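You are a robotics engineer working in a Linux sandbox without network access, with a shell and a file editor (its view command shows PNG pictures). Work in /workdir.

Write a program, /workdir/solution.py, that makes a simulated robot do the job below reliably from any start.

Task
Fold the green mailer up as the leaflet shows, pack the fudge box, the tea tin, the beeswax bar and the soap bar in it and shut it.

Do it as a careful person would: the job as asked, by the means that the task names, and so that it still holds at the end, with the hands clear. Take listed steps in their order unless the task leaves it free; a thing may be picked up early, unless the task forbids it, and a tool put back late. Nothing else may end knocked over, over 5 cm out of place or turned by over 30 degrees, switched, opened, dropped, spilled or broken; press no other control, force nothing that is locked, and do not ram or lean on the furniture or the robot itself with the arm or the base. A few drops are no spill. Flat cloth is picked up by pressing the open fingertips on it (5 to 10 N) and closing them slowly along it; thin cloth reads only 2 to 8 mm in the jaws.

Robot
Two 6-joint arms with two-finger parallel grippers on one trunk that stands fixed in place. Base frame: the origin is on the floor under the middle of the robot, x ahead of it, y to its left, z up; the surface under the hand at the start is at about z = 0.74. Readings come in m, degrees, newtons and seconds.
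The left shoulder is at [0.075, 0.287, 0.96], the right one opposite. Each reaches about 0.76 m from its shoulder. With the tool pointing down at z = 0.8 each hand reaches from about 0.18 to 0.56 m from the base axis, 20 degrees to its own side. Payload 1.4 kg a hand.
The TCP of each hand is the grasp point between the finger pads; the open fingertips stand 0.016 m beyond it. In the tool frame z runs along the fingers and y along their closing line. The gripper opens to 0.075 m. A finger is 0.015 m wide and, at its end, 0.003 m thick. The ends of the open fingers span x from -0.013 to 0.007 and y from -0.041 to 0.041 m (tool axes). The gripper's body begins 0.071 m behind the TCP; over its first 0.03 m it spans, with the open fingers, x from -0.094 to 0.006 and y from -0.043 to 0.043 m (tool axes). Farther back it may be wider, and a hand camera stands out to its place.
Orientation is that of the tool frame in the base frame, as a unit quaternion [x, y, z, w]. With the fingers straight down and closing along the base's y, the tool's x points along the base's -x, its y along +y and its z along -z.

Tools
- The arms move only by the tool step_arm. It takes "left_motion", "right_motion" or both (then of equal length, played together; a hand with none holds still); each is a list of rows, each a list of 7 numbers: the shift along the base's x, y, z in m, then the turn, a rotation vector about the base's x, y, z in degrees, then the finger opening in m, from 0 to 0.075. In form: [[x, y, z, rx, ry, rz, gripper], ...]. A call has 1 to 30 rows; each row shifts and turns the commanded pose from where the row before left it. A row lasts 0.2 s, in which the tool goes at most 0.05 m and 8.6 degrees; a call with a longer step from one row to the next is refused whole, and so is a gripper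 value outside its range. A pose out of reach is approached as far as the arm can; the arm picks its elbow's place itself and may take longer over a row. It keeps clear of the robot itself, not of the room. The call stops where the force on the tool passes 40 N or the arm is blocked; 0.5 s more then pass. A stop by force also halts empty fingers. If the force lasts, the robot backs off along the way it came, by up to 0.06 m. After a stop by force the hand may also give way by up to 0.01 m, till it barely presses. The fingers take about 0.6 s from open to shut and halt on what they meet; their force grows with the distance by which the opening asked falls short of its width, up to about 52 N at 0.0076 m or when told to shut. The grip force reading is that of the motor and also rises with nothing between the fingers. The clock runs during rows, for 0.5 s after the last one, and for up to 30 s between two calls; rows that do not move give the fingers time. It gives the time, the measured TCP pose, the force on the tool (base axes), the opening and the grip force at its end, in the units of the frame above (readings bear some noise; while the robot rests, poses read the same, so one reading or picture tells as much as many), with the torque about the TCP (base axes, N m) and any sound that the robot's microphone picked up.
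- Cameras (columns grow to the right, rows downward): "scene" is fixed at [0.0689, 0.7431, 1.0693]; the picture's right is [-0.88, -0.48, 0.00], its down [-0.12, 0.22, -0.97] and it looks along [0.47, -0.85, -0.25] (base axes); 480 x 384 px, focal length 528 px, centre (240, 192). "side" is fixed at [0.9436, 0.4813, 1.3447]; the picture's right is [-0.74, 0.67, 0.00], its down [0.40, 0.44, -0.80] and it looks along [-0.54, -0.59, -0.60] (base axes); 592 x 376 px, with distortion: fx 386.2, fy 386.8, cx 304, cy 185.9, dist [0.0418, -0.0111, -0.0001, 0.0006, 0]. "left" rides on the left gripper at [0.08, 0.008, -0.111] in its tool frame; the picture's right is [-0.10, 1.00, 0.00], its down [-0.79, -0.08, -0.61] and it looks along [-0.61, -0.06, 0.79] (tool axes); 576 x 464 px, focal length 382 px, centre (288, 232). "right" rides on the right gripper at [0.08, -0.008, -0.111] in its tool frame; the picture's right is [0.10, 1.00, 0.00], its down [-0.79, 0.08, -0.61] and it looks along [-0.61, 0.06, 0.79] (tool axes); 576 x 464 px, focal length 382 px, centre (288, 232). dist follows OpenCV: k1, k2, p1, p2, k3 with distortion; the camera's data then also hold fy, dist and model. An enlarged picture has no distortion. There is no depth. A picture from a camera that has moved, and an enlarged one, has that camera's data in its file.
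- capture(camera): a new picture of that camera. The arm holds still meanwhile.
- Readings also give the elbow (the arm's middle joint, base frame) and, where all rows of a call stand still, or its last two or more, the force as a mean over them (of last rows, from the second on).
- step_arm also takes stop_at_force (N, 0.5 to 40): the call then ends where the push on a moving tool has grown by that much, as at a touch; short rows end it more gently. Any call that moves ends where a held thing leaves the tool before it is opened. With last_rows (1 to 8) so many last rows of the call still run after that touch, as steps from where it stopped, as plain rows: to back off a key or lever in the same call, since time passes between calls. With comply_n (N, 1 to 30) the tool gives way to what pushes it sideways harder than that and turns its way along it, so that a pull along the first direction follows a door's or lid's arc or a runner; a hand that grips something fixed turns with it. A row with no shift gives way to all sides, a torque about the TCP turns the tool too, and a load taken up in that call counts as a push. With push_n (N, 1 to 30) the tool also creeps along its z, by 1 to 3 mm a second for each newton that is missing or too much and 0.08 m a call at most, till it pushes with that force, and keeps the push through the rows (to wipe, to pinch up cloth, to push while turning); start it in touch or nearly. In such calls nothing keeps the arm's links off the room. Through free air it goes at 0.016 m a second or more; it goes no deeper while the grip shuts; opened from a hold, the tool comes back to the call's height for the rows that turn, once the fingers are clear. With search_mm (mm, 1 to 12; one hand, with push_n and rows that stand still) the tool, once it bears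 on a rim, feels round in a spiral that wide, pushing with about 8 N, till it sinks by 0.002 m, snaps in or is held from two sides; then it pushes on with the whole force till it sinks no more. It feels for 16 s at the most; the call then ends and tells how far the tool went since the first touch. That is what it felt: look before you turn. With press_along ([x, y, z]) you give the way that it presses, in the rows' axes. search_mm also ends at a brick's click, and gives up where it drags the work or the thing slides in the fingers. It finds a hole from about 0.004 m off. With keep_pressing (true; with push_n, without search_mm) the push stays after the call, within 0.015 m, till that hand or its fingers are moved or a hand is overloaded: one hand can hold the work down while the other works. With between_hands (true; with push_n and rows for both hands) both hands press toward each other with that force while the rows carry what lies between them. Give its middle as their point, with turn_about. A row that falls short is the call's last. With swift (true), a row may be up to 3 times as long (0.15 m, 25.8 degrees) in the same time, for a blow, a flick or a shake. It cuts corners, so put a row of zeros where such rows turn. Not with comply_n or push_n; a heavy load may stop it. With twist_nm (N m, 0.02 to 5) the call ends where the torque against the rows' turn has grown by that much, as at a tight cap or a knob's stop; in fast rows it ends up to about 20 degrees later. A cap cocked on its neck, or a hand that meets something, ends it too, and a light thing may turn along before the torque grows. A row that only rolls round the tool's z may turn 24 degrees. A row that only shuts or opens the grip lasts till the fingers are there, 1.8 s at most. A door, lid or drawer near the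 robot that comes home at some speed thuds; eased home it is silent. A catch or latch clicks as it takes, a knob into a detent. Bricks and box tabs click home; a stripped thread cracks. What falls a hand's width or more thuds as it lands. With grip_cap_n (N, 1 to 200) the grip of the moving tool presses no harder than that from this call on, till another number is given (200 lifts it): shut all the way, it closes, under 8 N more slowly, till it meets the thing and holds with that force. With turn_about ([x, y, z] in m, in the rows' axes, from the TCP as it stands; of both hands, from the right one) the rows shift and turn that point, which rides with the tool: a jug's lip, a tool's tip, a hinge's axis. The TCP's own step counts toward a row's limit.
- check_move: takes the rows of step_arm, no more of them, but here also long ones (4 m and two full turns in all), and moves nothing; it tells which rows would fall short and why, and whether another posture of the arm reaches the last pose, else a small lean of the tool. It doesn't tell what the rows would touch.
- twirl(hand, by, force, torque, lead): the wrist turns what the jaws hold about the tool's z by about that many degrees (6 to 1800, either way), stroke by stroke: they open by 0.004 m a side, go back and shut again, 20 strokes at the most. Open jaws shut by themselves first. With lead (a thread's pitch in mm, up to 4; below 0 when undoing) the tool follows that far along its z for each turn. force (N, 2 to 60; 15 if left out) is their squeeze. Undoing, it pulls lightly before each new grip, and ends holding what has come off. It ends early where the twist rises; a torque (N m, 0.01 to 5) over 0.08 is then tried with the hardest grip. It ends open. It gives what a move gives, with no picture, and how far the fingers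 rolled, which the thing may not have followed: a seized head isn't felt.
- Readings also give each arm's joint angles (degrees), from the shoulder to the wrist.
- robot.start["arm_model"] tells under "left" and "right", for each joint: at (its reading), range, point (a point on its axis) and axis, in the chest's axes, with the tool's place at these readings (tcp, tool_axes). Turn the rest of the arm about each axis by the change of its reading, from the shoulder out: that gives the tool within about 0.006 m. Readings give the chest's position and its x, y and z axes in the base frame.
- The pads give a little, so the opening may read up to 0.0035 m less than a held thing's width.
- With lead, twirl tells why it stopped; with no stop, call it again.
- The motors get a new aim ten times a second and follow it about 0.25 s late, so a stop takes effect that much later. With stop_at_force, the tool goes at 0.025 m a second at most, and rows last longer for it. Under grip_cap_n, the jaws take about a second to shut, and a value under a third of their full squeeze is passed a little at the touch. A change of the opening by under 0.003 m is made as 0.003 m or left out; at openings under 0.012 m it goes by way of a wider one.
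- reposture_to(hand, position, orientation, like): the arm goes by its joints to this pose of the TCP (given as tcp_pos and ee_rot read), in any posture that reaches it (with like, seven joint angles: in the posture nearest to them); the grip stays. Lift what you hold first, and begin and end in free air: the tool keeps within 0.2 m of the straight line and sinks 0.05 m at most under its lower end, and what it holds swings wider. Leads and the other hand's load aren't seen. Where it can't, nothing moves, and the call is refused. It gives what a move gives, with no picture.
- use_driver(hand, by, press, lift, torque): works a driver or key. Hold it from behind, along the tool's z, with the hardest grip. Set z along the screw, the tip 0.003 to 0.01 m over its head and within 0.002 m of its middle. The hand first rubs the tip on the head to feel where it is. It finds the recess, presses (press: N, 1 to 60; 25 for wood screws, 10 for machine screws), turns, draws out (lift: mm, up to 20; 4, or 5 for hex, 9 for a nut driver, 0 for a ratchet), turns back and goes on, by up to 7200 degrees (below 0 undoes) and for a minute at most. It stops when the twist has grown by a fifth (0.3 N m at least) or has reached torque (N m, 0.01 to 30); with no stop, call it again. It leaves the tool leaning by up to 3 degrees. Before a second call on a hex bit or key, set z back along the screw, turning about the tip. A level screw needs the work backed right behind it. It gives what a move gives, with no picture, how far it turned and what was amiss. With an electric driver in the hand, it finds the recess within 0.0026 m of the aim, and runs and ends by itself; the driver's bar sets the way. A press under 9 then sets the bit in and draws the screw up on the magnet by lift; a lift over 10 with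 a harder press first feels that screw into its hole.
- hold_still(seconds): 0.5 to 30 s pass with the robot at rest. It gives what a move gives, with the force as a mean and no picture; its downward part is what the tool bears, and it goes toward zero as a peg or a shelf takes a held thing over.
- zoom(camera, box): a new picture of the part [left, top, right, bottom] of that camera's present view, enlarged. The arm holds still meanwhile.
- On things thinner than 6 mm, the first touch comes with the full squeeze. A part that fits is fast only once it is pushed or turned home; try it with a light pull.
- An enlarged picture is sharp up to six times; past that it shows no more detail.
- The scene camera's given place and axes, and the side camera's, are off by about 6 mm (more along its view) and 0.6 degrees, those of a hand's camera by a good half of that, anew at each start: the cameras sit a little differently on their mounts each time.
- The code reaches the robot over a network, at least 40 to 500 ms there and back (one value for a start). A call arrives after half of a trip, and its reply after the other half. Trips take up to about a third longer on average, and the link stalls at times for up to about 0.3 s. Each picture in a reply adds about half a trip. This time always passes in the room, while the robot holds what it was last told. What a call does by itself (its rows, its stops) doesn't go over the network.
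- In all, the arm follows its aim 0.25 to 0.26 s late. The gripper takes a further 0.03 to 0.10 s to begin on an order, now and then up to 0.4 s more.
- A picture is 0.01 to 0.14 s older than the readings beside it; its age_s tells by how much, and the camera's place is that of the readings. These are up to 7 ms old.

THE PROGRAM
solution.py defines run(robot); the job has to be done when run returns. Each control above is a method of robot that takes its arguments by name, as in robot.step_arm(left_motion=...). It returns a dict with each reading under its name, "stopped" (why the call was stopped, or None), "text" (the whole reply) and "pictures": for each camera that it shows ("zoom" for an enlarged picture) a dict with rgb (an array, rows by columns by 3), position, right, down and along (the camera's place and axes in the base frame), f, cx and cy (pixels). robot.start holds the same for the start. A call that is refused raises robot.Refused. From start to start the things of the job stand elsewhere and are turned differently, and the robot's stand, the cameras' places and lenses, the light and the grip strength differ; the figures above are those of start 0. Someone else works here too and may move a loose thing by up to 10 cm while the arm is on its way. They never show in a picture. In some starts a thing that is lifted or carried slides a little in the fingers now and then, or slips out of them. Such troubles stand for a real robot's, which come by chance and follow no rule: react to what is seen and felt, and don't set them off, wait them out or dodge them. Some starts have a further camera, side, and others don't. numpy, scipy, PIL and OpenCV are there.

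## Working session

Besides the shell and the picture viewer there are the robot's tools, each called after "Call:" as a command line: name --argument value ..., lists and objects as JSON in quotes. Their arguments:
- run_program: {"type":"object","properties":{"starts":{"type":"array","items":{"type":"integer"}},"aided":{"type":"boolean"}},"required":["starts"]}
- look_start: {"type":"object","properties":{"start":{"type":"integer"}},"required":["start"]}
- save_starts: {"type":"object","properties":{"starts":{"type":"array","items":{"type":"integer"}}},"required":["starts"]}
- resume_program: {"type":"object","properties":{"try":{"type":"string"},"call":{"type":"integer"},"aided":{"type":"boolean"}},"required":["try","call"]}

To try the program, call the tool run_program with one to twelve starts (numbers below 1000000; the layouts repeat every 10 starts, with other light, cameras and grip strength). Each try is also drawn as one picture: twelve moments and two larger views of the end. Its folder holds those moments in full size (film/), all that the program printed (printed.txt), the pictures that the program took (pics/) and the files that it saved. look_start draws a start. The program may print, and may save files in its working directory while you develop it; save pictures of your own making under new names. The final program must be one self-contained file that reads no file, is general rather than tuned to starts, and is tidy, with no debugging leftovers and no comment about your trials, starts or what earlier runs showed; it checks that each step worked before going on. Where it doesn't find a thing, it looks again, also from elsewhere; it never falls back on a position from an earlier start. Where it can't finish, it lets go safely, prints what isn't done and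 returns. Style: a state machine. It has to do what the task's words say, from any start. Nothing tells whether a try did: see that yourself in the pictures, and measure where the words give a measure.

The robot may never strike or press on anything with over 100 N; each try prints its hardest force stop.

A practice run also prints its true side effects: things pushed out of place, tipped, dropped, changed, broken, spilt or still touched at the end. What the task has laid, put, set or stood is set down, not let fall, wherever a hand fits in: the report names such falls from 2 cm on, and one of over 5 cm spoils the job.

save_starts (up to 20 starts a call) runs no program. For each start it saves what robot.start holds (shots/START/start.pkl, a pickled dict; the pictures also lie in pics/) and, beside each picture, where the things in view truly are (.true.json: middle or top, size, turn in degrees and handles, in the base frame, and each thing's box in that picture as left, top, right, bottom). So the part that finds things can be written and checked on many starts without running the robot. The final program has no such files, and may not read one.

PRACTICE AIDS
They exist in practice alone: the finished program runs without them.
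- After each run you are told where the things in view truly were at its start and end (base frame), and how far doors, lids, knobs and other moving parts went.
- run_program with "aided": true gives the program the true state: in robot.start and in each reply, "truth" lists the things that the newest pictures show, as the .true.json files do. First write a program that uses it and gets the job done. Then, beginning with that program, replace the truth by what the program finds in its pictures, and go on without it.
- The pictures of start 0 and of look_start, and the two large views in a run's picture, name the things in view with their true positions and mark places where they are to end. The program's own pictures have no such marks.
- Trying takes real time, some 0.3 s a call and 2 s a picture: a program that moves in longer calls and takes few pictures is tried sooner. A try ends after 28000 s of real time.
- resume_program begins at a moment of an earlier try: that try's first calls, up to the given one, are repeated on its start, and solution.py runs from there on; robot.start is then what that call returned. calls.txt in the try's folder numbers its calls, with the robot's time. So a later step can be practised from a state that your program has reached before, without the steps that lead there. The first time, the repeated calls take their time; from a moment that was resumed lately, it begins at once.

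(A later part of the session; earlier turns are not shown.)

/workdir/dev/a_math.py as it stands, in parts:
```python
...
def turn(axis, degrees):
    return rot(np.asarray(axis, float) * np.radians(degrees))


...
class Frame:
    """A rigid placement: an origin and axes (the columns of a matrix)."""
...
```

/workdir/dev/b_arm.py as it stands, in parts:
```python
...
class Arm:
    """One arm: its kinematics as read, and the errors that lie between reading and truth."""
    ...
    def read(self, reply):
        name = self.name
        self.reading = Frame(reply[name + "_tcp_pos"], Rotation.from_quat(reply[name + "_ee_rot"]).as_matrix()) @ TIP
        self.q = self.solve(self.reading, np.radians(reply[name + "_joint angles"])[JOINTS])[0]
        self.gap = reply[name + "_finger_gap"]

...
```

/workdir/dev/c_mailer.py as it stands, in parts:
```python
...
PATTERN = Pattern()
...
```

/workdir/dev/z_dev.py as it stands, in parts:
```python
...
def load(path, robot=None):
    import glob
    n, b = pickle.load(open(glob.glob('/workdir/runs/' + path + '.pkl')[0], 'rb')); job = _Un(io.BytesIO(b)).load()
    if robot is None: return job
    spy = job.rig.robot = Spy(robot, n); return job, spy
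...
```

```bash
cd /workdir/dev; cat c_mailer.py d_vision.py e_rig.py
```

```text
# ---------------------------------------------------------------- the mailer
# Its frame: the origin under the middle of the floor, x to its right side, y toward the lid.

TABLE = 0.74
CARD = 2.9 * MM
FRONT_Y, BACK_Y, SIDE_X, EAR_X, WALL = -0.0665, 0.0665, 0.1083, 0.105, 0.0632
LID_Y, TUCK_Y, WING_X = 0.1297, 0.259, 0.0972


def mirrored(half):
    return half + [(-x, y) for x, y in half[::-1] if x]


def panel_table():
    """Each panel's name, parent, a point of its crease, the way it extends, and its outline (mm)."""
    panels = [
        ("floor", None, (0, 0), (0, 1), mirrored([(108.3, -66.5), (108.3, 66.5)])),
        ("front", "floor", (0, -66.5), (0, -1), mirrored(
            [(0, -118.5), (4, -119.3), (7.8, -121.7), (10.2, -125.3), (11, -129.5), (105.3, -129.5), (105.3, -66.5)])),
        ("back", "floor", (0, 66.5), (0, 1), mirrored([(105.3, 66.5), (105.3, 129.7)])),
        ("lid", "back", (0, 129.7), (0, 1), mirrored([(97.2, 129.7), (97.2, 259.3)])),
        ("tuck", "lid", (0, 259.3), (0, 1), mirrored(
            [(92, 259.3), (92, 296), (90.5, 303.5), (86, 310), (79.5, 314.3), (72, 315.8)]))]
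    ear = [(105.3, 69.5), (163.5, 69.5), (166.5, 72.5), (166.5, 112), (143, 124.5), (105.3, 126.8)]
    wing = [(97.2, 131.4), (104, 132.5), (112, 136.5), (120, 142.3), (128, 150.5), (135, 159.5),
            (150.3, 187), (150.3, 234), (97.2, 252.8)]
    for hand, s in SIDE.items():
        for name, parent, crease, outline in (
                ("front ear", "front", 105.3, [(x, -y) for x, y in ear]),
                ("back ear", "back", 105.3, ear),
                ("outer", "floor", 108.3, [(108.3, -68), (171.4, -68), (171.4, 68), (108.3, 68)]),
                ("top", hand + " outer", 171.4, [(171.4, -64.5), (177.8, -64.2), (177.8, 64.2), (171.4, 64.5)]),
                ("inner", hand + " top", 177.8, [(177.8, -64.2), (238.5, -61), (238.5, 61), (177.8, 64.2)]),
                ("wing", "lid", 97.2, wing)):
            panels.append((f"{hand} {name}", parent, (-s * crease, 0), (-s, 0), [(-s * x, y) for x, y in outline]))
    return panels


class Pattern:
    """The die-cut shape: which panel lies where, and points along all edges."""
    CELL, CORNER, SPACING = 0.25 * MM, vec(-0.26, -0.15), 2 * MM

    def __init__(self):
        table = panel_table()
        self.names = [row[0] for row in table]
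        self.parent = [self.names.index(row[1]) if row[1] else -1 for row in table]
        self.crease = np.array([(x * MM, y * MM, CARD / 2) for _, _, (x, y), _, _ in table])
        self.axis = np.array([np.cross(vec(*row[3], 0), Z) for row in table])
        self.outlines = [np.array(row[4]) * MM for row in table]
        self.moves_with = np.eye(len(table), dtype=bool)
        for k, parent in enumerate(self.parent[1:], 1):
            self.moves_with[k] |= self.moves_with[parent]
        slots = [np.array([(99.3, 20.8), (104, 20.8), (104, 48.3), (99.3, 48.3)]) * [a * MM, b * MM]
                 for a in (1, -1) for b in (1, -1)]
        loops = [(k, loop, k) for k, loop in enumerate(self.outlines)] + [(0, loop, -1) for loop in slots]
        self.map = np.zeros((1920, 2080), np.uint8)
        for _, loop, fill in loops:
            corners = np.int32(np.round(((loop - self.CORNER) / self.CELL - 0.5) * 16))
            cv2.fillPoly(self.map, [corners], fill + 1, shift=4)
        rows = []
        for k, loop, fill in loops:
            following = np.roll(loop, -1, 0)
            winding = np.sign(np.sum(loop[:, 0] * following[:, 1] - loop[:, 1] * following[:, 0]))
            for a, b in zip(loop, following):
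                count = int(np.ceil(np.linalg.norm(b - a) / self.SPACING))
                out = unit(vec(b[1] - a[1], a[0] - b[0])) * (winding if fill >= 0 else -winding)
                rows += [(*(a + (b - a) * (i + 0.5) / count), *out, k) for i in range(count)]
        rows = np.array(rows)
        self.edge, self.outward, self.owner = rows[:, :2], rows[:, 2:4], rows[:, 4].astype(int)
        self.neighbour = self.panel_at(self.edge + 0.6 * MM * self.outward)

    def panel_at(self, xy):
        """The panel's index at points of the flat blank, -1 beside it."""
        cell = np.clip((xy - self.CORNER) / self.CELL, 0, vec(2079, 1919)).astype(int)
        return self.map[cell[..., 1], cell[..., 0]].astype(int) - 1


PATTERN = Pattern()


class Mailer:
    """The mailer's place and the angles of its creases (degrees; 90 is folded)."""

    def __init__(self, frame, angles=None):
        self.frame = frame
        self.angles = dict.fromkeys(PATTERN.names, 0.0) | (angles or {})

    def bent(self, angles):
        return Mailer(self.frame, self.angles | angles)

    def panels(self):
        """For each panel, the motion that takes its flat place to its place in the room."""
        frames = [self.frame]
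        for k, name in enumerate(PATTERN.names[1:], 1):
            frames.append(frames[PATTERN.parent[k]] @ swing(PATTERN.crease[k], PATTERN.axis[k], self.angles[name]))
        return frames

    def panel(self, name):
        return self.panels()[PATTERN.names.index(name)]

    def visible_edges(self, eye):
        """Edge points of the faces seen from `eye`: places, outward directions, tangents and panels."""
        frames = self.panels()
        origins, axes = np.array([f.origin for f in frames]), np.array([f.axes for f in frames])
        eyes = np.einsum("kji,kj->ki", axes, eye - origins)
        facing = eyes[:, 2] > CARD / 2
        keep = (PATTERN.neighbour < 0) | (facing[PATTERN.neighbour] != facing[PATTERN.owner])
        owner, outward = PATTERN.owner[keep], PATTERN.outward[keep]
        local = np.c_[PATTERN.edge[keep], CARD * facing[owner]]
        points = np.einsum("nij,nj->ni", axes[owner], local) + origins[owner]
        sight = points - eye
        seen = np.abs((sight * axes[owner, :, 2]).sum(1)) > 0.1 * np.linalg.norm(sight, axis=1)
        for k in range(len(frames)):
            rays = sight @ axes[k]
            share = (CARD / 2 - eyes[k, 2]) / np.where(np.abs(rays[:, 2]) < 1e-9, 1e-9, rays[:, 2])
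            hit = PATTERN.panel_at(eyes[k, :2] + share[:, None] * rays[:, :2]) == k
            seen &= ~(hit & (share > 0) & (share < 0.998) & (owner != k))
        plane = axes[owner[seen], :, :2]
        return (points[seen], np.einsum("nij,nj->ni", plane, outward[seen]),
                np.einsum("nij,nj->ni", plane, outward[seen][:, ::-1] * [-1, 1]), owner[seen])


# ---------------------------------------------------------------- seeing

def camera_frame(picture):
    return Frame(picture["position"], orthonormal(np.c_[picture["right"], picture["down"], picture["along"]]))


class View:
    """A picture, the camera's place, and how well that place is known (m, radians)."""

    def __init__(self, picture, frame, spread):
        self.rgb, self.f, self.centre = picture["rgb"], picture["f"], vec(picture["cx"], picture["cy"])
        self.frame, self.spread = frame, np.repeat(spread, 3)
        self.hidden = np.zeros(self.rgb.shape[:2], np.uint8)
        colours = self.rgb.astype(np.float32)
        self.green = cv2.GaussianBlur(colours[..., 1] - np.maximum(colours[..., 0], colours[..., 2]), (0, 0), 0.7)

    def project(self, points):
        local = self.frame.inverse() @ points
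        return local[..., :2] / np.maximum(local[..., 2:], 0.005) * self.f + self.centre

    def on_plane(self, pixels, height):
        rays = np.c_[(np.atleast_2d(pixels) - self.centre) / self.f, np.ones(len(np.atleast_2d(pixels)))] @ self.frame.axes.T
        return self.frame.origin + rays * (height - self.frame.origin[2]) / np.minimum(rays[:, 2:], -1e-3)

    def sample(self, image, points):
        """The image's values at a grid of points in the room, and where they are in sight."""
        x, y = np.float32(np.moveaxis(self.project(points) - 0.5, -1, 0))
        seen = cv2.remap(1 - self.hidden, x, y, cv2.INTER_NEAREST) > 0
        return cv2.remap(image, x, y, cv2.INTER_LINEAR), seen

    def hide(self, hulls, margin):
        mask = np.zeros_like(self.hidden)
        for hull in hulls:
            if ((self.frame.inverse() @ hull)[:, 2] > 0.005).any():
                cv2.fillConvexPoly(mask, cv2.convexHull(np.int32(np.clip(self.project(hull), -9999, 9999))), 1)
        self.hidden |= cv2.dilate(mask, cv2.getStructuringElement(cv2.MORPH_ELLIPSE, (2 * margin + 1,) * 2))

    def green_edges(self):
        """Points where green ends, with the directions that lead out of it."""
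        box = np.ones((7, 7), np.uint8)
        high, low = cv2.dilate(self.green, box), cv2.erode(self.green, box)
        excess = self.green - (high + np.minimum(low, 0)) / 2
        inside = np.uint8((excess > 0) & (high > 12) & (self.green > 3))
        rim = inside > cv2.erode(inside, cv2.getStructuringElement(cv2.MORPH_CROSS, (3, 3)))
        rim &= (low < 0.3 * high) & (self.hidden == 0)
        y, x = np.nonzero(rim[3:-3, 3:-3])
        y, x = y + 3, x + 3
        slope = np.c_[cv2.Sobel(self.green, cv2.CV_32F, 1, 0)[y, x], cv2.Sobel(self.green, cv2.CV_32F, 0, 1)[y, x]] / 8
        steep = np.linalg.norm(slope, axis=1) + 1e-6
        out = -slope / steep[:, None]
        return np.c_[x, y] + 0.5 + out * np.clip(excess[y, x] / steep, -1, 1.2)[:, None], out


COARSE = (30, 20, 12, 8, 5, 3, 2, 1.5, 1, 1, 1)
FINE = COARSE[3:]


def edge_terms(view, edges, mailer, scale):
    """Match a view's green edges with the mailer's: weights, misses and their slopes by each unknown."""
    pixels, normals = edges
    points, outward, tangent, owner = mailer.visible_edges(view.frame.origin)
    spots = view.project(points)
    along = view.project(points + 1e-4 * tangent) - spots
    length = np.linalg.norm(along, axis=1, keepdims=True) + 1e-12
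    across = along[:, ::-1] * [-1, 1] / length
    across *= np.sign(((view.project(points + 1e-4 * outward) - spots) * across).sum(1))[:, None]
    stress = 2 * max(scale, 5)
    k = cKDTree(np.c_[spots, across * stress]).query(np.c_[pixels, normals * stress])[1]
    points, across, offset = points[k], across[k], pixels - spots[k]
    miss = (offset * across).sum(1)
    aside = np.maximum(np.abs((offset * along[k] / length[k]).sum(1)) - length[k, 0] * PATTERN.SPACING / 2e-4, 0)
    weight = ((normals * across).sum(1) > 0.7) / (1 + (miss ** 2 + aside ** 2) / (1.5 * scale) ** 2) ** 2
    local = view.frame.inverse() @ points
    depth = np.maximum(local[:, 2:], 0.005)
    slope = np.c_[across / depth, -(across * local[:, :2]).sum(1, keepdims=True) / depth ** 2] @ view.frame.axes.T * view.f
    creases = [np.cross(f.axes @ axis, points - f @ crease)
               for f, axis, crease in zip(mailer.panels(), PATTERN.axis, PATTERN.crease)]
    by_angles = np.einsum("kni,ni->nk", np.array(creases), slope) * PATTERN.moves_with[owner[k]]
    by_mailer = np.c_[slope, np.cross(points - mailer.frame.origin, slope), by_angles]
    return weight, miss, by_mailer, -np.c_[slope, np.cross(points - view.frame.origin, slope)]


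def fit(views, mailer, place=(1e-6,) * 6, creases=None, scales=FINE):
    """Adjust the mailer and the views' cameras, each within its spread, till the edges agree.

    Returns the mailer, the share of edges explained in each view, and the information matrix.
    """
    first, frames, names = mailer, [v.frame for v in views], PATTERN.names
    own = 6 + len(names)
    spread = np.r_[place, np.radians([(creases or {}).get(n, 1e-4) for n in names]), *[v.spread for v in views]]
    edges = [v.green_edges() for v in views]
    for scale in scales:
        information, shares = np.zeros((len(spread),) * 2), []
        pull = -np.r_[mailer.frame.minus(first.frame), np.radians([mailer.angles[n] - first.angles[n] for n in names]),
                      *[v.frame.minus(f) for v, f in zip(views, frames)]] / spread ** 2
        for i, view in enumerate(views):
            weight, miss, by_mailer, by_camera = edge_terms(view, edges[i], mailer, scale)
            shares.append(weight.sum() / max(len(weight), 100))
            columns = np.r_[:own, own + 6 * i:own + 6 * i + 6]
            slopes = np.c_[by_mailer, by_camera]
            weighted = slopes.T * weight / (8 * scale ** 2)
            information[np.ix_(columns, columns)] += weighted @ slopes
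            pull[columns] += weighted @ miss
        step = spread * np.linalg.solve(information * spread * spread[:, None] + np.eye(len(spread)), pull * spread)
        mailer = Mailer(mailer.frame.nudged(step[:6]),
                        {n: mailer.angles[n] + d for n, d in zip(names, np.degrees(step[6:own]))})
        for view, nudge in zip(views, step[own:].reshape(-1, 6)):
            view.frame = view.frame.nudged(nudge)
    return mailer, shares, information


def table_grid(cell):
    """Points of the table's plane in front of the robot; rows run along y."""
    x, y = np.meshgrid(np.arange(-0.1, 1.0, cell), np.arange(-0.75, 0.75, cell))
    return np.stack([x, y, np.full_like(x, TABLE + CARD)], -1)


def search_blank(views):
    """The flat blank's rough place, and the share of it that the views bear out."""
    cell = 0.005
    grid = table_grid(cell)
    votes, counts = np.zeros(grid.shape[:2], np.float32), 1e-6
    for view in views:
        colours = view.rgb.astype(np.float32)
        wood = colours[..., 0] - colours[..., 2] > 0.15 * colours[..., 0] + 8
        vote, seen = view.sample(np.where(view.green > 10, 1, np.where(wood, -1, 0)).astype(np.float32), grid)
        votes, counts = votes + vote * seen, counts + np.abs(vote) * seen
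    votes = np.float32(votes / np.maximum(counts, 1))
    offsets = np.stack(np.meshgrid(*[np.arange(-70, 71) * cell] * 2), -1)
    best = (-np.inf, None)
    for yaw in range(-180, 180, 3):
        shape = np.float32(PATTERN.panel_at(offsets @ turn(Z, yaw)[:2, :2]) >= 0)
        _, score, _, (column, row) = cv2.minMaxLoc(cv2.filter2D(votes, -1, shape / shape.sum(), borderType=cv2.BORDER_CONSTANT))
        if score > best[0]:
            best = (score, Frame((*grid[row, column, :2], TABLE), turn(Z, yaw)))
    return Mailer(best[1]), best[0]


def fingertip_marks(gap):
    return np.array([(0.0055, side * (gap / 2 + 0.0012), 0) for side in (1, -1)])


def find_fingertips(view, expected):
    """The pixels of the two fingertips' ends, or None where they do not stand out."""
    light, found = view.rgb.max(2).astype(np.float32), []
    for x, y in np.int32(expected):
        patch = cv2.resize(light[y - 32:y + 40, x - 32:x + 32], None, fx=4, fy=4, interpolation=cv2.INTER_LINEAR)
        dark, bright = np.percentile(patch, 4), np.percentile(patch, 55)
        solid = cv2.morphologyEx(np.uint8(patch < (dark + bright) / 2), cv2.MORPH_OPEN, np.ones((9, 9), np.uint8))
        _, labels, stats, _ = cv2.connectedComponentsWithStats(solid)
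        if bright < dark + 50 or len(stats) < 2:
            return None
        rows, columns = np.nonzero(labels == 1 + np.argmax(stats[1:, cv2.CC_STAT_AREA]))
        end = columns[rows < rows.min() + 12]
        if rows.min() < 4 or np.ptp(end) > 56:
            return None
        found.append((x - 32 + (end.mean() + 0.5) / 4, y - 32 + rows.min() / 4))
    return np.array(found)


# ---------------------------------------------------------------- the robot

class Trouble(Exception):
    """A step did not work."""


class Stop:
    """A point on a hand's way: the fingertips' frame, their opening, and the force they should exert."""

    def __init__(self, frame, grip=None, force=(0, 0, 0)):
        self.frame, self.grip, self.force = frame, grip, vec(*force)


class Rig:
    """Moves the arms by their true fingertip frames, and takes pictures with corrected cameras."""

    def __init__(self, robot):
        self.robot = robot
        self.arms = {name: Arm(name, robot.start) for name in SIDE}
        self.left, self.right = self.arms.values()
        self.fixed = {name: {k: v for k, v in picture.items() if k != "rgb"} | {"size": picture["rgb"].shape[1::-1]}
                      for name, picture in robot.start["pictures"].items() if name not in SIDE}
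        self.corrections = {name: np.zeros(6) for name in self.fixed}
        self.sounds = []

    def absorb(self, reply):
        self.reply = reply
        for arm in self.arms.values():
            arm.read(reply)

    def row(self, arm):
        """The rows that take the arm's command to what is wanted now."""
        jacobian = arm.jacobian(arm.wanted)[1]
        command = arm.wanted + arm.trim + arm.drag * arm.sense + jacobian[:3].T @ arm.force / STIFFNESS
        arm.command = np.clip(command, arm.range[:, 0] + 0.005, arm.range[:, 1] - 0.005)
        frame = arm.chain(arm.command)[0]
        step = (frame @ TIP.inverse()).minus(arm.sent @ TIP.inverse())
        arm.sent = frame
        return np.r_[step[:3], np.degrees(step[3:]), arm.grip]

    def send(self, rows, **options):
        """Play rows (for each hand a list of equal length), splitting steps that are too long."""
        played = {name: [] for name in rows}
        for steps in zip(*rows.values()):
            parts = int(max(max(np.linalg.norm(s[:3]) / 0.048, np.linalg.norm(s[3:6]) / 8.4) for s in steps)) + 1
            for name, step in zip(rows, steps):
                played[name] += [[*map(float, step[:6] / parts), float(step[6])]] * parts
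        for i in range(0, len(next(iter(played.values()))), 30):
            reply = self.robot.step_arm(**{name + "_motion": r[i:i + 30] for name, r in played.items()}, **options)
            self.absorb(reply)
            if reply["stopped"]:
                for name in rows:
                    arm = self.arms[name]
                    arm.sent, arm.command, arm.wanted, arm.force = arm.reading, arm.q.copy(), arm.q.copy(), np.zeros(3)
                raise Trouble(f"the arm stopped: {reply['stopped']}")

    def move(self, ways, speed=0.15, rest=1, **options):
        """Take each arm through its stops; the arms pass their stops together. `speed` is in m/s."""
        ways = {arm: way if isinstance(way, list) else [way] for arm, way in ways.items()}
        plans = {arm: [] for arm in ways}
        lasts = {arm: Stop(arm.goal, arm.grip, arm.force) for arm in ways}
        for stops in zip(*ways.values()):
            count = 1
            for last, stop in zip(lasts.values(), stops):
                step = stop.frame.minus(last.frame)
                length = max(np.linalg.norm(step[:3]), 0.2 * np.linalg.norm(step[3:]), 0.003 * np.linalg.norm(stop.force - last.force))
                count = max(count, int(np.ceil(length / (0.2 * speed) - 0.05)))
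            for arm, stop in zip(ways, stops):
                last, plan = lasts[arm], plans[arm]
                grip = last.grip if stop.grip is None else stop.grip
                for share in np.arange(1, count + 1) / count:
                    q, miss = arm.angles_for(last.frame.blend(stop.frame, share), plan[-1][0] if plan else None)
                    if miss > 0.004 and share == 1:
                        raise Trouble(f"the {arm.name} hand cannot reach {stop.frame.origin.round(3)}")
                    plan.append((q, grip, last.force + share * (stop.force - last.force)))
                lasts[arm] = Stop(stop.frame, grip, stop.force)
        rows = {}
        for arm, plan in plans.items():
            rows[arm.name] = []
            for q, arm.grip, arm.force in plan + plan[-1:] * rest:
                arm.sense = np.clip(arm.sense + (q - arm.wanted) / 0.004, -1, 1)
                arm.wanted = q
                rows[arm.name].append(self.row(arm))
        self.send(rows, **options)

    def settle(self, *arms, within=0.001):
        """In free air: correct the commands till the fingertips are where they are wanted."""
        for _ in range(4):
            rows = {}
            for arm in arms:
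                miss = arm.tip.minus(arm.goal)
                if np.linalg.norm(miss[:3]) > within or np.linalg.norm(miss[3:]) > 15 * within:
                    arm.learn()
                    rows[arm.name] = [self.row(arm), self.row(arm)]
            if not rows:
                return
            self.send(rows)

    def grip(self, arm, opening, **options):
        arm.grip = opening
        self.send({arm.name: [self.row(arm)] * 1}, **options)

    def look(self, arm):
        """A view from the arm's own camera; it notes the joints, for learning the arm's errors."""
        picture = self.robot.capture(camera=arm.name)["pictures"][arm.name]
        arm.q = arm.solve(camera_frame(picture) @ arm.mount.inverse(), arm.q)[0]
        view = View(picture, arm.tip @ arm.true_mount(arm.error), (0.0015, np.radians(0.3)))
        view.q, view.lag, view.gap = arm.q.copy(), arm.command - arm.q, arm.gap
        view.hide(arm.tip @ finger_hulls(arm.gap), 16)
        return view

    def watch(self, name, points=None):
        """A view from a fixed camera, enlarged to hold `points`."""
        camera = self.fixed[name]
        frame = camera_frame(camera).nudged(self.corrections[name])
        box = np.r_[0, 0, camera["size"]]
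        if points is not None:
            local = frame.inverse() @ points
            pixels = local[:, :2] / np.maximum(local[:, 2:], 0.05) * camera["f"] + [camera["cx"], camera["cy"]]
            low, high = np.maximum(pixels.min(0) - 8, 0), np.minimum(pixels.max(0) + 8, camera["size"])
            if (high - low > 20).all():
                box = np.r_[low, high]
        picture = self.robot.zoom(camera=name, box=[int(b) for b in box])["pictures"]["zoom"]
        return View(picture, frame, (0.001, np.radians(0.1)))
```

```bash
cd /workdir/dev; cat f_calib.py e2.py x_tmp.py z_dev.py build.sh lib.py; ls /workdir /workdir/runs
```

```text
# ---------------------------------------------------------------- learning the arms' errors

class Survey:
    """Views of the flat blank, from which the errors of the arms and the fixed cameras are found."""
    SCATTER = np.r_[[0.0004] * 3, [0.0015] * 3]
    FIXED_SPREAD = np.r_[[0.007] * 3, np.radians([0.6] * 3)]

    def __init__(self, rig):
        self.rig, self.places, self.sights = rig, [], []
        self.tips = {name: [] for name in SIDE}

    def begin(self, mailer):
        """The blank lies in a new place from here on."""
        self.places.append(mailer.frame)

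    def add(self, name, view, scales=COARSE):
        """Find a view's camera from the blank in it; tells whether that worked."""
        if name in SIDE:
            arm = self.rig.arms[name]
            tips = find_fingertips(view, view.project(arm.tip @ fingertip_marks(view.gap)))
            if tips is not None:
                self.tips[name].append((view.gap, (tips - view.centre) / view.f))
        view.spread = np.repeat([0.02, 0.06], 3)
        _, (share,), information = fit([view], Mailer(self.places[-1]), scales=scales)
        if share < (0.5 if name in SIDE else 0.25):
            return False
        covariance = np.linalg.inv(information[-6:, -6:] + np.eye(6)) + np.diag(self.SCATTER ** 2)
        root = np.linalg.cholesky(np.linalg.inv(covariance)).T
        posture = (view.q, view.lag, self.rig.arms[name].gravity(view.q)) if name in SIDE else None
        self.sights.append((name, len(self.places) - 1, self.places[-1].inverse() @ view.frame, root, posture))
        return True

    def count(self, name):
        return sum(sight[0] == name for sight in self.sights)

    def misses(self, name, error, places):
        """How far one camera's sights are from what the error terms predict, in spreads."""
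        arm, rows = self.rig.arms.get(name), []
        if arm:
            mount = arm.true_mount(error)
            rows.append(error / ERROR_SPREAD)
            if self.tips[name]:
                gap, seen = (np.median(values, 0) for values in zip(*self.tips[name]))
                local = mount.inverse() @ fingertip_marks(gap)
                rows.append((local[:, :2] / local[:, 2:] - seen).ravel() / 0.0015)
        else:
            frame = camera_frame(self.rig.fixed[name]).nudged(error)
            rows.append(error / self.FIXED_SPREAD)
        for camera, place, relative, root, posture in self.sights:
            if camera == name:
                if arm:
                    frame = arm.true_tip(posture[0], posture[1], error, posture[2]) @ mount
                miss = root @ frame.minus(places[place] @ relative)
                rows.append(miss / (1 + miss @ miss / 40) ** 0.25)
        return np.concatenate(rows)

    def solve(self):
        """Find all errors and the blank's places together; returns the blank's last place."""
        rig = self.rig
        for _ in range(4):
            errors = {name: arm.error for name, arm in rig.arms.items()} | rig.corrections
            shared = 3 * len(self.places)
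            size = shared + sum(map(len, errors.values()))
            normal, pull, at = np.diag([1 / 0.1 ** 2] * shared + [0.0] * (size - shared)), np.zeros(size), shared
            spans = {}
            for name, error in errors.items():
                def misses(step, name=name, error=error):
                    return self.misses(name, error + step[shared:], self.moved(step[:shared]))
                now = misses(np.zeros(shared + len(error)))
                slopes = np.array([misses(step) - now for step in np.eye(shared + len(error)) * 1e-6]) / 1e-6
                spans[name] = np.r_[at:at + len(error)]
                columns, at = np.r_[:shared, spans[name]], at + len(error)
                normal[np.ix_(columns, columns)] += slopes @ slopes.T
                pull[columns] -= slopes @ now
            step = np.linalg.solve(normal, pull)
            self.places = self.moved(step[:shared])
            for name, error in errors.items():
                error += step[spans[name]]
            if np.abs(step).max() < 3e-4:
                break
        return Mailer(self.places[-1])

    def moved(self, steps):
        return [place.nudged(vec(x, y, 0, 0, 0, a)) for place, (x, y, a) in zip(self.places, steps.reshape(-1, 3))]
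class Job: pass
def park(arm): return Stop(Frame((0.3,arm.side*0.42,0.93),aim(0)),OPEN)
def survey_frames(arm,mailer):
    s=arm.side; out=[]
    for hd,lean,bank,h,dx,dy in [(-45,-10,0,.18,0,0),(-90,0,15,.12,-.04,.08),(-125,10,-15,.08,0,-.04),(-70,25,-10,.1,.05,0),(-10,15,20,.08,-.04,-.06),(30,0,-15,.1,.02,.08),(0,-15,0,.07,-.05,.1),(-60,0,-25,.07,.06,.1)]:
        A=aim(s*hd,lean,s*bank); d=A@vec(-0.36,0,0.93); c=vec(*(mailer.frame.origin[:2]+[dx,s*dy]),TABLE)
        off=A@arm.mount.origin; eye=c+d*(h+off[2])/d[2]; f=Frame(eye-off,A)
        for k in range(12):
            if arm.slack(f)>4 and f.origin[0]<0.56: out.append(f); break
            f=f.shifted(0.015*unit((vec(0.3,s*0.15,0)-f.origin)*[1,1,0]))
    return out
def run(robot):
    spy=Spy(robot); job=Job(); rig=job.rig=Rig(spy); t0=time.process_time()
    rig.move({a:park(a) for a in rig.arms.values()})
    views={n:rig.watch(n) for n in rig.fixed}
    m,score=search_blank(list(views.values())); P(m.frame.origin*1000,m.frame.yaw,score,time.process_time()-t0); T(spy)
    sv=job.survey=Survey(rig); sv.begin(m)
    for n in rig.fixed:
        v=rig.watch(n,m.frame@np.c_[PATTERN.edge,0*PATTERN.owner]); P(n,sv.add(n,v)); overlay(v,m,'o_'+n)
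    m=sv.solve(); P(m.frame.origin*1000,m.frame.yaw)
    for arm in rig.arms.values():
        for i,f in enumerate(survey_frames(arm,m)):
            rig.move({arm:Stop(f)},rest=2); P(state(arm)); rig.settle(arm); P('    ',state(arm),np.degrees(arm.trim))
            v=rig.look(arm); f0=v.frame; ok=sv.add(arm.name,v); e=(v.frame@arm.true_mount(arm.error).inverse()).minus(f0@arm.true_mount(arm.error).inverse())
            P('    ',ok,'pred err',e[:3]*1000,np.degrees(e[3:])); 
            m=sv.solve()
        P(np.degrees(arm.error[ZERO]),np.degrees(arm.error[SAG])*10,np.degrees(arm.error[LASH])*10,arm.error[BASE]*1000,arm.error[MOUNT]*1000,len(sv.tips[arm.name]))
        rig.move({arm:park(arm)})
    job.mailer=m; P(m.frame.origin*1000,m.frame.yaw,time.process_time()-t0)
    dump(job,spy,'cal')
class Job: pass
def park(arm): return Stop(Frame((0.3,arm.side*0.42,0.93),aim(0)),OPEN)
def snap(rig,M,name,cams=('scene','side'),pts=None):
    pts=np.array([(x,y,z) for x in (-.2,.2) for y in (-.13,.15) for z in (0,.13)]) if pts is None else np.array(pts)
    for n in cams:
        v=rig.look(rig.arms[n]) if n in SIDE else rig.watch(n,M@pts)
        cv2.imwrite(f's_{name}_{n}.png',v.rgb[...,::-1])
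def at(M,x,y,z,hd,lean=0,bank=0,grip=None,f=(0,0,0)):
    return Stop(M@Frame((x*MM,y*MM,z*MM),aim(90+hd,lean,bank)),grip,M.axes@vec(*f))
def one(stop,side,gap):
    """Use the finger on tool-y side `side` as the reference point."""
    return Stop(stop.frame@Frame((0,-side*gap/2,0)),gap,stop.force)
def fin(arm,M,side,gap): return ((M.inverse()@arm.tip)@vec(0,side*gap/2,0))*1000
def truthM(spy,off=(-0.0047,0.0034,-0.2)):
    m,A=true_mailer(spy); return Frame((m['centre'][0]+off[0],m['centre'][1]+off[1],TABLE),turn(Z,m['yaw']+off[2]))


# ---------------------------------------------------------------- development aids
import pickle, os, time, traceback
np.set_printoptions(precision=1, suppress=True, linewidth=200)
LOG = open('log.txt', 'w')
def P(*a): print(*[np.round(x, 2) if isinstance(x, float) else x for x in a], file=LOG, flush=True)
class Spy:
    def __init__(s, robot, n=0): s.robot, s.n, s.start, s.Refused, s.truth, s.last = robot, n, robot.start, robot.Refused, robot.start.get('truth'), robot.start
    def __getattr__(s, name):
        def call(**k):
            r = getattr(s.robot, name)(**k); s.n += 1; s.last = r
            if 'truth' in r: s.truth = r['truth']
            extra = [l for l in r['text'].split('\n') if not l.startswith(('left_', 'right_', 'time_s', 'chest', 'truth')) and 'joints allow' not in l]
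            if extra and name not in ('zoom', 'capture'): P('   [%d]' % s.n, ' | '.join(extra)[:400])
            return r
        return call
def true_mailer(spy):
    T = {t['name']: t for t in spy.truth}; m = T['green mailer']
    A = {}
    for n, t in T.items():
        if 'now' in t: A[n[13:].replace('lid wing', 'wing').replace('wall top', 'top').replace(' wall', '').replace(' flap', '')] = t['now']
    return m, A
def T(spy, tag=''):
    if spy.truth:
        m, A = true_mailer(spy); P('[%d]' % spy.n, tag, m['centre'], m['yaw'], 'tilt', m['tilt'], {k: round(v) for k, v in A.items() if abs(v) > 0.7})
def overlay(view, mailer, name):
    im = view.rgb.copy(); im[view.hidden > 0] = im[view.hidden > 0] * 0.8 + 30
    for x, y in view.project(mailer.visible_edges(view.frame.origin)[0]):
        if abs(x) < 2000 and abs(y) < 2000: cv2.circle(im, (int(x), int(y)), 0, (255, 0, 255), -1)
    cv2.imwrite(name + '.png', im[..., ::-1])
def dump(job, spy, name):
    r = job.rig.robot; job.rig.robot = None
    pickle.dump((spy.n, flatten(job)), open(name + '.pkl', 'wb')); job.rig.robot = r
    P('checkpoint', name, 'call', spy.n)
import io
class _Pk(pickle.Pickler):
    def persistent_id(s, o):
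        if isinstance(o, type) and globals().get(o.__name__) is o and o.__module__ == Frame.__module__: return o.__name__
    def reducer_override(s, o):
        if type(o).__module__ == Frame.__module__ and globals().get(type(o).__name__) is type(o): return object.__new__, (type(o),), o.__dict__
        return NotImplemented
class _Un(pickle.Unpickler):
    def persistent_load(s, n): return globals()[n]
def flatten(o): b = io.BytesIO(); _Pk(b).dump(o); return b.getvalue()
def load(path, robot=None):
    import glob
    n, b = pickle.load(open(glob.glob('/workdir/runs/' + path + '.pkl')[0], 'rb')); job = _Un(io.BytesIO(b)).load()
    if robot is None: return job
    spy = job.rig.robot = Spy(robot, n); return job, spy
def state(arm, M=None):
    t, g = arm.tip, arm.goal
    if M is not None: t, g = M.inverse() @ t, M.inverse() @ g
    return f'{arm.name[0]} at {t.origin * 1000} miss {t.minus(g)[:3] * 1000} {np.degrees(t.minus(g)[3:])} gap {arm.gap * 1000:.1f}'
cd /workdir/dev; cat [a-y]_*.py z_dev.py "$@" > ../solution.py
import glob,pickle,json
for f in sorted(glob.glob('/workdir/dev/[a-w]_*.py')): exec(open(f).read())
np.set_printoptions(precision=1,suppress=True,linewidth=200)
/workdir:
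dev
mont.py
pics
runs
shots
solution.py
start0

/workdir/runs:
002_start5
003_start5
004_start0
005_start4
006_start4
007_start4
008_start4
009_start4
010_start4
```

```bash
cd /workdir; cat dev/e3.py; ls runs/010_start4 runs/010_start4/pics runs/010_start4/film | head -80; cat runs/010_start4/log.txt | tail -40; ls pics start0 start0/pics
```

```text
def run(robot):
    job,spy=load('009*/a',robot); rig=job.rig; L,R=rig.left,rig.right
    rig.move({L:Stop(L.tip.shifted(0.02*Z))},0.05); M=truthM(spy)
    rig.move({L:[at(M,-70,-20,12,0,0,-20),at(M,-70,-20,3,0,0,-20,f=(0,0,-10))]},0.05)
    def S(x,z,bank=12,f=(0,0,0),g=0.0): return one(at(M,x,0,z,0,0,bank,f=f),-1,g)
    def go(*st,v=0.05,rest=2):
        rig.move({R:list(st)},v,rest=rest); T(spy,f"{fin(R,M,-1,R.gap)} {spy.last['right_ft_force']}")
    go(S(200,50,50),S(255,40,55),S(255,8,55),v=0.1); rig.settle(R)
    go(S(250,3,55),S(215,3,55))
    go(S(205,25,55))
    go(S(175,25,55))
    go(S(150,25,50))
    go(S(140,25,45))
    snap(rig,M,'a',('scene',))
    go(S(190,20,45))
    go(S(140,25,45),S(120,35,40))
    snap(rig,M,'b',('scene',))
    go(S(170,20,45))
    go(S(120,35,40),S(105,40,40))
    snap(rig,M,'c',('scene',))
    go(S(160,25,45))
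    go(S(160,25,45),rest=20)
    snap(rig,M,'d',('scene',))
    dump(job,spy,'a')
runs/010_start4:
a.pkl
calls.txt
film
film.png
log.txt
pics
printed.txt
s_a_scene.png
s_b_scene.png
s_c_scene.png
s_d_scene.png
solution.py

runs/010_start4/film:
00_99s.png
01_106s.png
02_113s.png
03_113s.png
04_120s.png
05_129s.png
06_136s.png
07_144s.png
08_153s.png
09_153s.png
10_161s.png
11_169s.png

runs/010_start4/pics:
111_zoom.json
111_zoom.png
123_zoom.json
123_zoom.png
127_zoom.json
127_zoom.png
131_zoom.json
131_zoom.png
134_zoom.json
134_zoom.png
[92] [255.1  -0.4   6.1] [-2.1, 1.4, 1.7] [0.441, 0.01, 0.741] -111.0 tilt 0 {'right inner': 3, 'right top': 9}
[94] [219.2  -1.6   2. ] [-1.8, -5.4, 3.2] [0.441, 0.01, 0.741] -111.0 tilt 0 {'right inner': 5, 'right top': 11}
[95] [210.   -1.8  22.6] [1.0, -3.8, -2.2] [0.441, 0.011, 0.741] -111.0 tilt 0 {'right inner': 11, 'right top': 19, 'right outer': 4}
[96] [183.1  -2.5  21.6] [-4.7, -4.8, 3.4] [0.442, 0.012, 0.741] -111.0 tilt 0 {'right inner': 16, 'right top': 29, 'right outer': 7}
[97] [163.4  -3.1  17. ] [-2.2, -7.6, -0.6] [0.445, 0.02, 0.741] -111.0 tilt 0 {'right inner': 12, 'right top': 36, 'right outer': 12}
[98] [159.7  -3.6  13.4] [-3.2, -8.5, -1.3] [0.447, 0.024, 0.741] -111.0 tilt 0 {'right inner': 14, 'right top': 45, 'right outer': 8}
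[100] [191.2   0.4  19.1] [3.2, 0.2, -2.5] [0.447, 0.024, 0.741] -111.0 tilt 0 {'right inner': 8, 'right top': 28, 'right outer': 6}
[101] [147.6  -3.7  17.6] [1.6, -8.9, -2.5] [0.45, 0.032, 0.742] -111.0 tilt 0 {'right top': 52, 'right inner': 10, 'right outer': 12}
[103] [171.3  -0.8  18.2] [0.7, 0.7, 1.2] [0.45, 0.033, 0.741] -111.0 tilt 0 {'right inner': 7, 'right top': 32, 'right outer': 9}
[104] [140.   -4.2  20.1] [-4.8, -10.4, 2.5] [0.453, 0.04, 0.742] -112.0 tilt 0 {'right inner': 9, 'right top': 56, 'right outer': 11}
[106] [161.1  -0.6  23.2] [0.4, 0.3, 1.2] [0.453, 0.041, 0.741] -112.0 tilt 0 {'right inner': 7, 'right top': 35, 'right outer': 9}
[107] [161.4  -0.7  23. ] [0.3, -0.3, 1.1] [0.453, 0.041, 0.741] -112.0 tilt 0 {'right inner': 7, 'right top': 35, 'right outer': 9}
checkpoint a call 108
pics:

start0:
pics

start0/pics:
000_left.json
000_left.png
000_right.json
000_right.png
000_scene.json
000_scene.png
000_side.json
000_side.png
```

View /workdir/start0/pics/000_side.png

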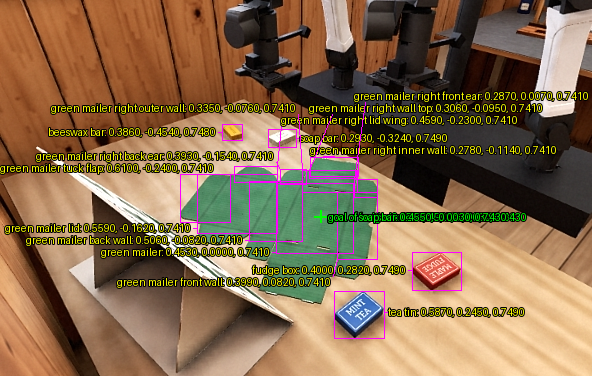

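View /workdir/runs/010_start4/film.png

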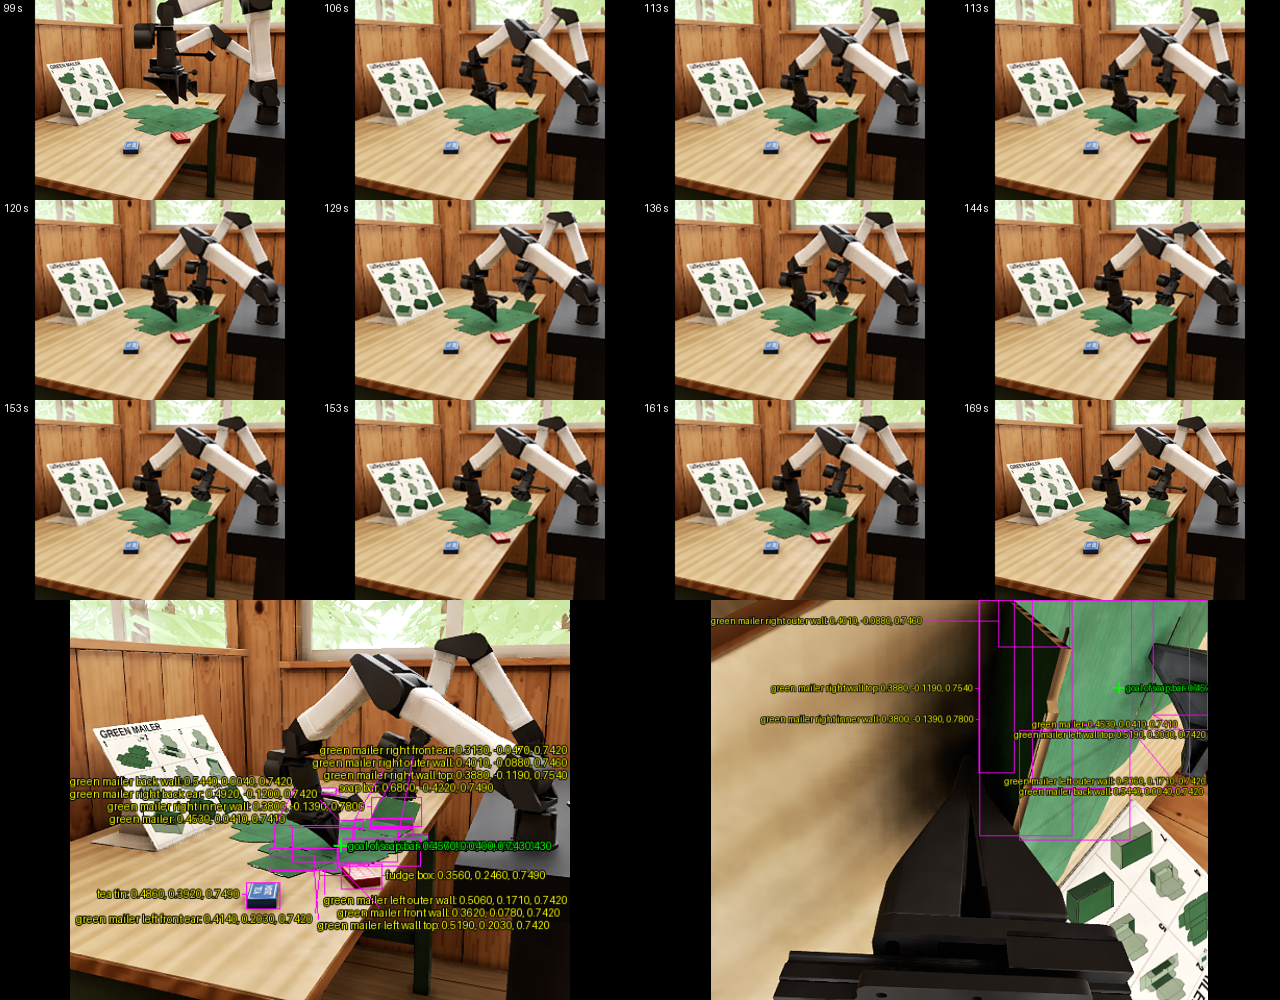

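```bash
cd /workdir; ls runs/00[2-5]*/ | head -80; cat shots/0/pics/000_side.true.json | head -c 5000
```

```text
runs/002_start5/:
calls.txt
film
film.png
pics
printed.txt
solution.py

runs/003_start5/:
calls.txt
film
film.png
pics
printed.txt
solution.py
z_blank.png
z_blank1.png
z_blank2.png
z_leaf.png
z_leaf1.png
z_leaf2.png
z_leaf3.png
z_leaf4.png

runs/004_start0/:
calls.txt
film
film.png
h_0.0.png
h_0.03.png
h_0.075.png
log.txt
out.pkl
pics
printed.txt
solution.py
z_a.png
z_b.png
z_c.png
z_d.png

runs/005_start4/:
calls.txt
film
film.png
log.txt
out.pkl
pics
printed.txt
solution.py
{"time_s": 0.0, "things": [{"name": "green mailer", "centre": [0.453, 0.0, 0.741], "size": [0.216, 0.133, 0.003], "yaw": -147.0, "tilt": 0, "foot_top_z": [0.74, 0.743], "box": [276, 183, 353, 253]}, {"name": "fudge box", "centre": [0.4, 0.282, 0.749], "size": [0.078, 0.052, 0.018], "yaw": -10.0, "tilt": 0, "foot_top_z": [0.74, 0.758], "box": [412, 252, 461, 290]}, {"name": "green mailer inside", "top": [0.455, -0.003, 0.743], "size": [0.172, 0.106], "yaw": -147.0}, {"name": "tea tin", "centre": [0.587, 0.245, 0.749], "size": [0.074, 0.05, 0.018], "yaw": 179.0, "tilt": 0, "foot_top_z": [0.74, 0.758], "box": [334, 291, 384, 338]}, {"name": "beeswax bar", "centre": [0.386, -0.454, 0.748], "size": [0.07, 0.036, 0.017], "yaw": -100.0, "tilt": 0, "foot_top_z": [0.74, 0.757], "box": [222, 124, 242, 140]}, {"name": "soap bar", "centre": [0.293, -0.324, 0.749], "size": [0.072, 0.046, 0.018], "yaw": 179.0, "tilt": 0, "foot_top_z": [0.74, 0.758], "box": [268, 129, 296, 147]}, {"name": "green mailer right back ear", "centre": [0.393, -0.154, 0.741], "handles": [[0.37, -0.165, 0.741]], "moves": "turns", "axis": [-0.55, 0.84, 0.0], "pivot": [0.419, -0.14, 0.741], "now": 0.0, "shut_open": [90.0, 0.0],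 "box": [280, 169, 306, 184]}, {"name": "green mailer right lid wing", "centre": [0.459, -0.23, 0.741], "handles": [[0.448, -0.254, 0.741]], "moves": "turns", "axis": [-0.55, 0.84, 0.0], "pivot": [0.477, -0.214, 0.741], "now": 0.0, "shut_open": [90.0, 0.0], "box": [234, 166, 277, 182]}, {"name": "green mailer right inner wall", "centre": [0.278, -0.114, 0.741], "handles": [[0.258, -0.127, 0.741]], "moves": "turns", "axis": [-0.55, 0.84, 0.0], "pivot": [0.304, -0.097, 0.741], "now": 0.0, "shut_open": [90.0, 0.0], "box": [310, 157, 358, 176]}, {"name": "green mailer right wall top", "centre": [0.306, -0.095, 0.741], "moves": "turns", "axis": [-0.55, 0.84, 0.0], "pivot": [0.309, -0.094, 0.741], "now": 0.0, "shut_open": [90.0, 0.0], "box": [309, 170, 356, 178]}, {"name": "green mailer right front ear", "centre": [0.287, 0.007, 0.741], "handles": [[0.268, -0.009, 0.741]], "moves": "turns", "axis": [-0.55, 0.84, 0.0], "pivot": [0.311, 0.025, 0.741], "now": -0.0, "shut_open": [90.0, 0.0], "box": [354, 179, 377, 197]}, {"name": "green mailer right outer wall", "centre": [0.335, -0.076, 0.741], "moves": "turns", "axis": [-0.55, 0.84, 0.0], "pivot": [0.362, -0.059, 0.741], "now": 0.0, "shut_open": [90.0, 0.0], "box": [302, 170, 357, 192]}, {"name": "green mailer front wall", "centre": [0.399, 0.082, 0.741], "moves": "turns", "axis": [0.84, 0.55, 0.0], "pivot": [0.416, 0.056, 0.741], "now": 0.0, "shut_open": [90.0, 0.0], "box": [337, 192, 377, 259]}, {"name": "green mailer back wall", "centre": [0.506, -0.082, 0.741], "moves": "turns", "axis": [-0.84, -0.55, 0.0], "pivot": [0.489, -0.055, 0.741], "now": -0.0, "shut_open": [90.0, 0.0], "box": [249, 181, 302, 241]}, {"name": "green mailer lid", "centre": [0.559, -0.162, 0.741], "moves": "turns", "axis": [-0.84, -0.55, 0.0], "pivot":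 [0.524, -0.108, 0.741], "now": 0.0, "shut_open": [90.0, 0.0], "box": [197, 174, 277, 233]}, {"name": "green mailer tuck flap", "centre": [0.61, -0.24, 0.741], "handles": [[0.621, -0.256, 0.741]], "moves": "turns", "axis": [-0.84, -0.55, 0.0], "pivot": [0.595, -0.216, 0.741], "now": -0.0, "shut_open": [90.0, 0.0], "box": [180, 174, 230, 222]}]}
```

View /workdir/runs/003_start5/z_leaf.png

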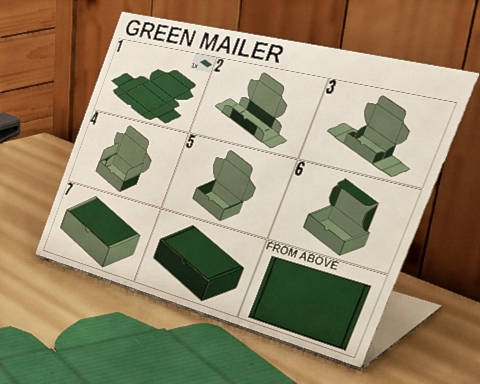

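View /workdir/runs/003_start5/z_blank.png

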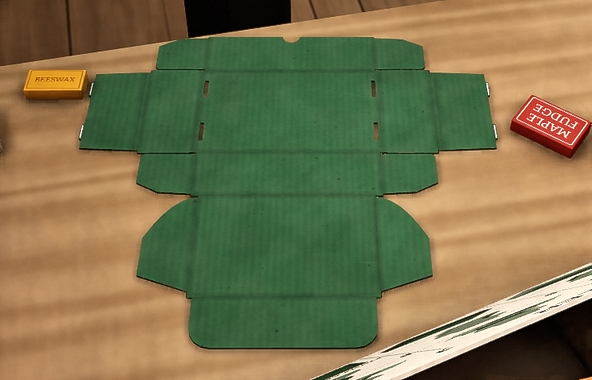

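```bash
cd /workdir; cat > dev/zz_layout.py <<'E'
exec(open('/workdir/dev/lib.py').read())
edges=[.21,.25,.20,.26,.31,.25,.25,.21,.21,.27]
tiles=[]
for s in range(10):
    T={}
    for f in glob.glob(f'/workdir/shots/{s}/pics/*.true.json'):
        for t in json.load(open(f))['things']: T[t['name']]=t
    im=np.full((300,480,3),255,np.uint8)
    px=lambda p:np.int32(np.c_[240-p[:,1]*400,330-p[:,0]*400])
    m=T['green mailer']; M=Frame((*m['centre'][:2],0),turn(Z,m['yaw']))
    for o in PATTERN.outlines: cv2.fillPoly(im,[px(M@np.c_[o,0*o[:,0]])],(90,180,90))
    C=Frame((max(edges[s]+.07,.35),0,0),turn(Z,-90))
    for o in PATTERN.outlines: cv2.polylines(im,[px(C@np.c_[o,0*o[:,0]])],True,(0,0,0))
    for n,c in (('fudge box',(0,0,255)),('tea tin',(255,0,0)),('beeswax bar',(0,200,255)),('soap bar',(150,150,150))):
        if n in T:
            t=T[n]; G=Frame(t['centre'],turn(Z,t['yaw'])); cv2.fillPoly(im,[px(G@(np.array([(1,1,0),(1,-1,0),(-1,-1,0),(-1,1,0)])*t['size']/2))],c)
    cv2.line(im,(0,int(330-edges[s]*400)),(480,int(330-edges[s]*400)),(0,0,128)); cv2.putText(im,f"{s} {m['yaw']}",(5,20),0,.6,(0,0,0)); cv2.rectangle(im,(0,0),(479,299),(0,0,0))
    tiles.append(im)
tiles+= [tiles[0]*0]*2
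cv2.imwrite('/tmp/lay.png',np.vstack([np.hstack(tiles[i:i+3]) for i in range(0,12,3)]))
st=pickle.load(open('/workdir/shots/4/start.pkl','rb')); a=Arm('right',st); print(np.degrees(a.range).T, a.points*1000, a.axes, np.degrees(a.at), a.rest.origin*1000)
E
python3 dev/zz_layout.py
```

```text
[[-148.  -88.    2.  -88.    2. -118.]
 [ 173.  118.  175.   88.  178.  118.]] [[  60.1 -300.   919.2]
 [  75.4 -287.1  960.1]
 [ 106.9 -260.6 1220.9]
 [ 297.6 -100.3 1260.4]
 [ 328.   -74.8 1186.5]
 [ 297.6  -99.9 1151.1]] [[ 0.   0.   1. ]
 [-0.6  0.8  0. ]
 [-0.6  0.8  0. ]
 [-0.6  0.8  0. ]
 [-0.8 -0.6 -0. ]
 [-0.   0.  -1. ]] [40.   9.  85.8 85.1 89.4 39.8] [ 252.9  -98.8 1004.3]
```

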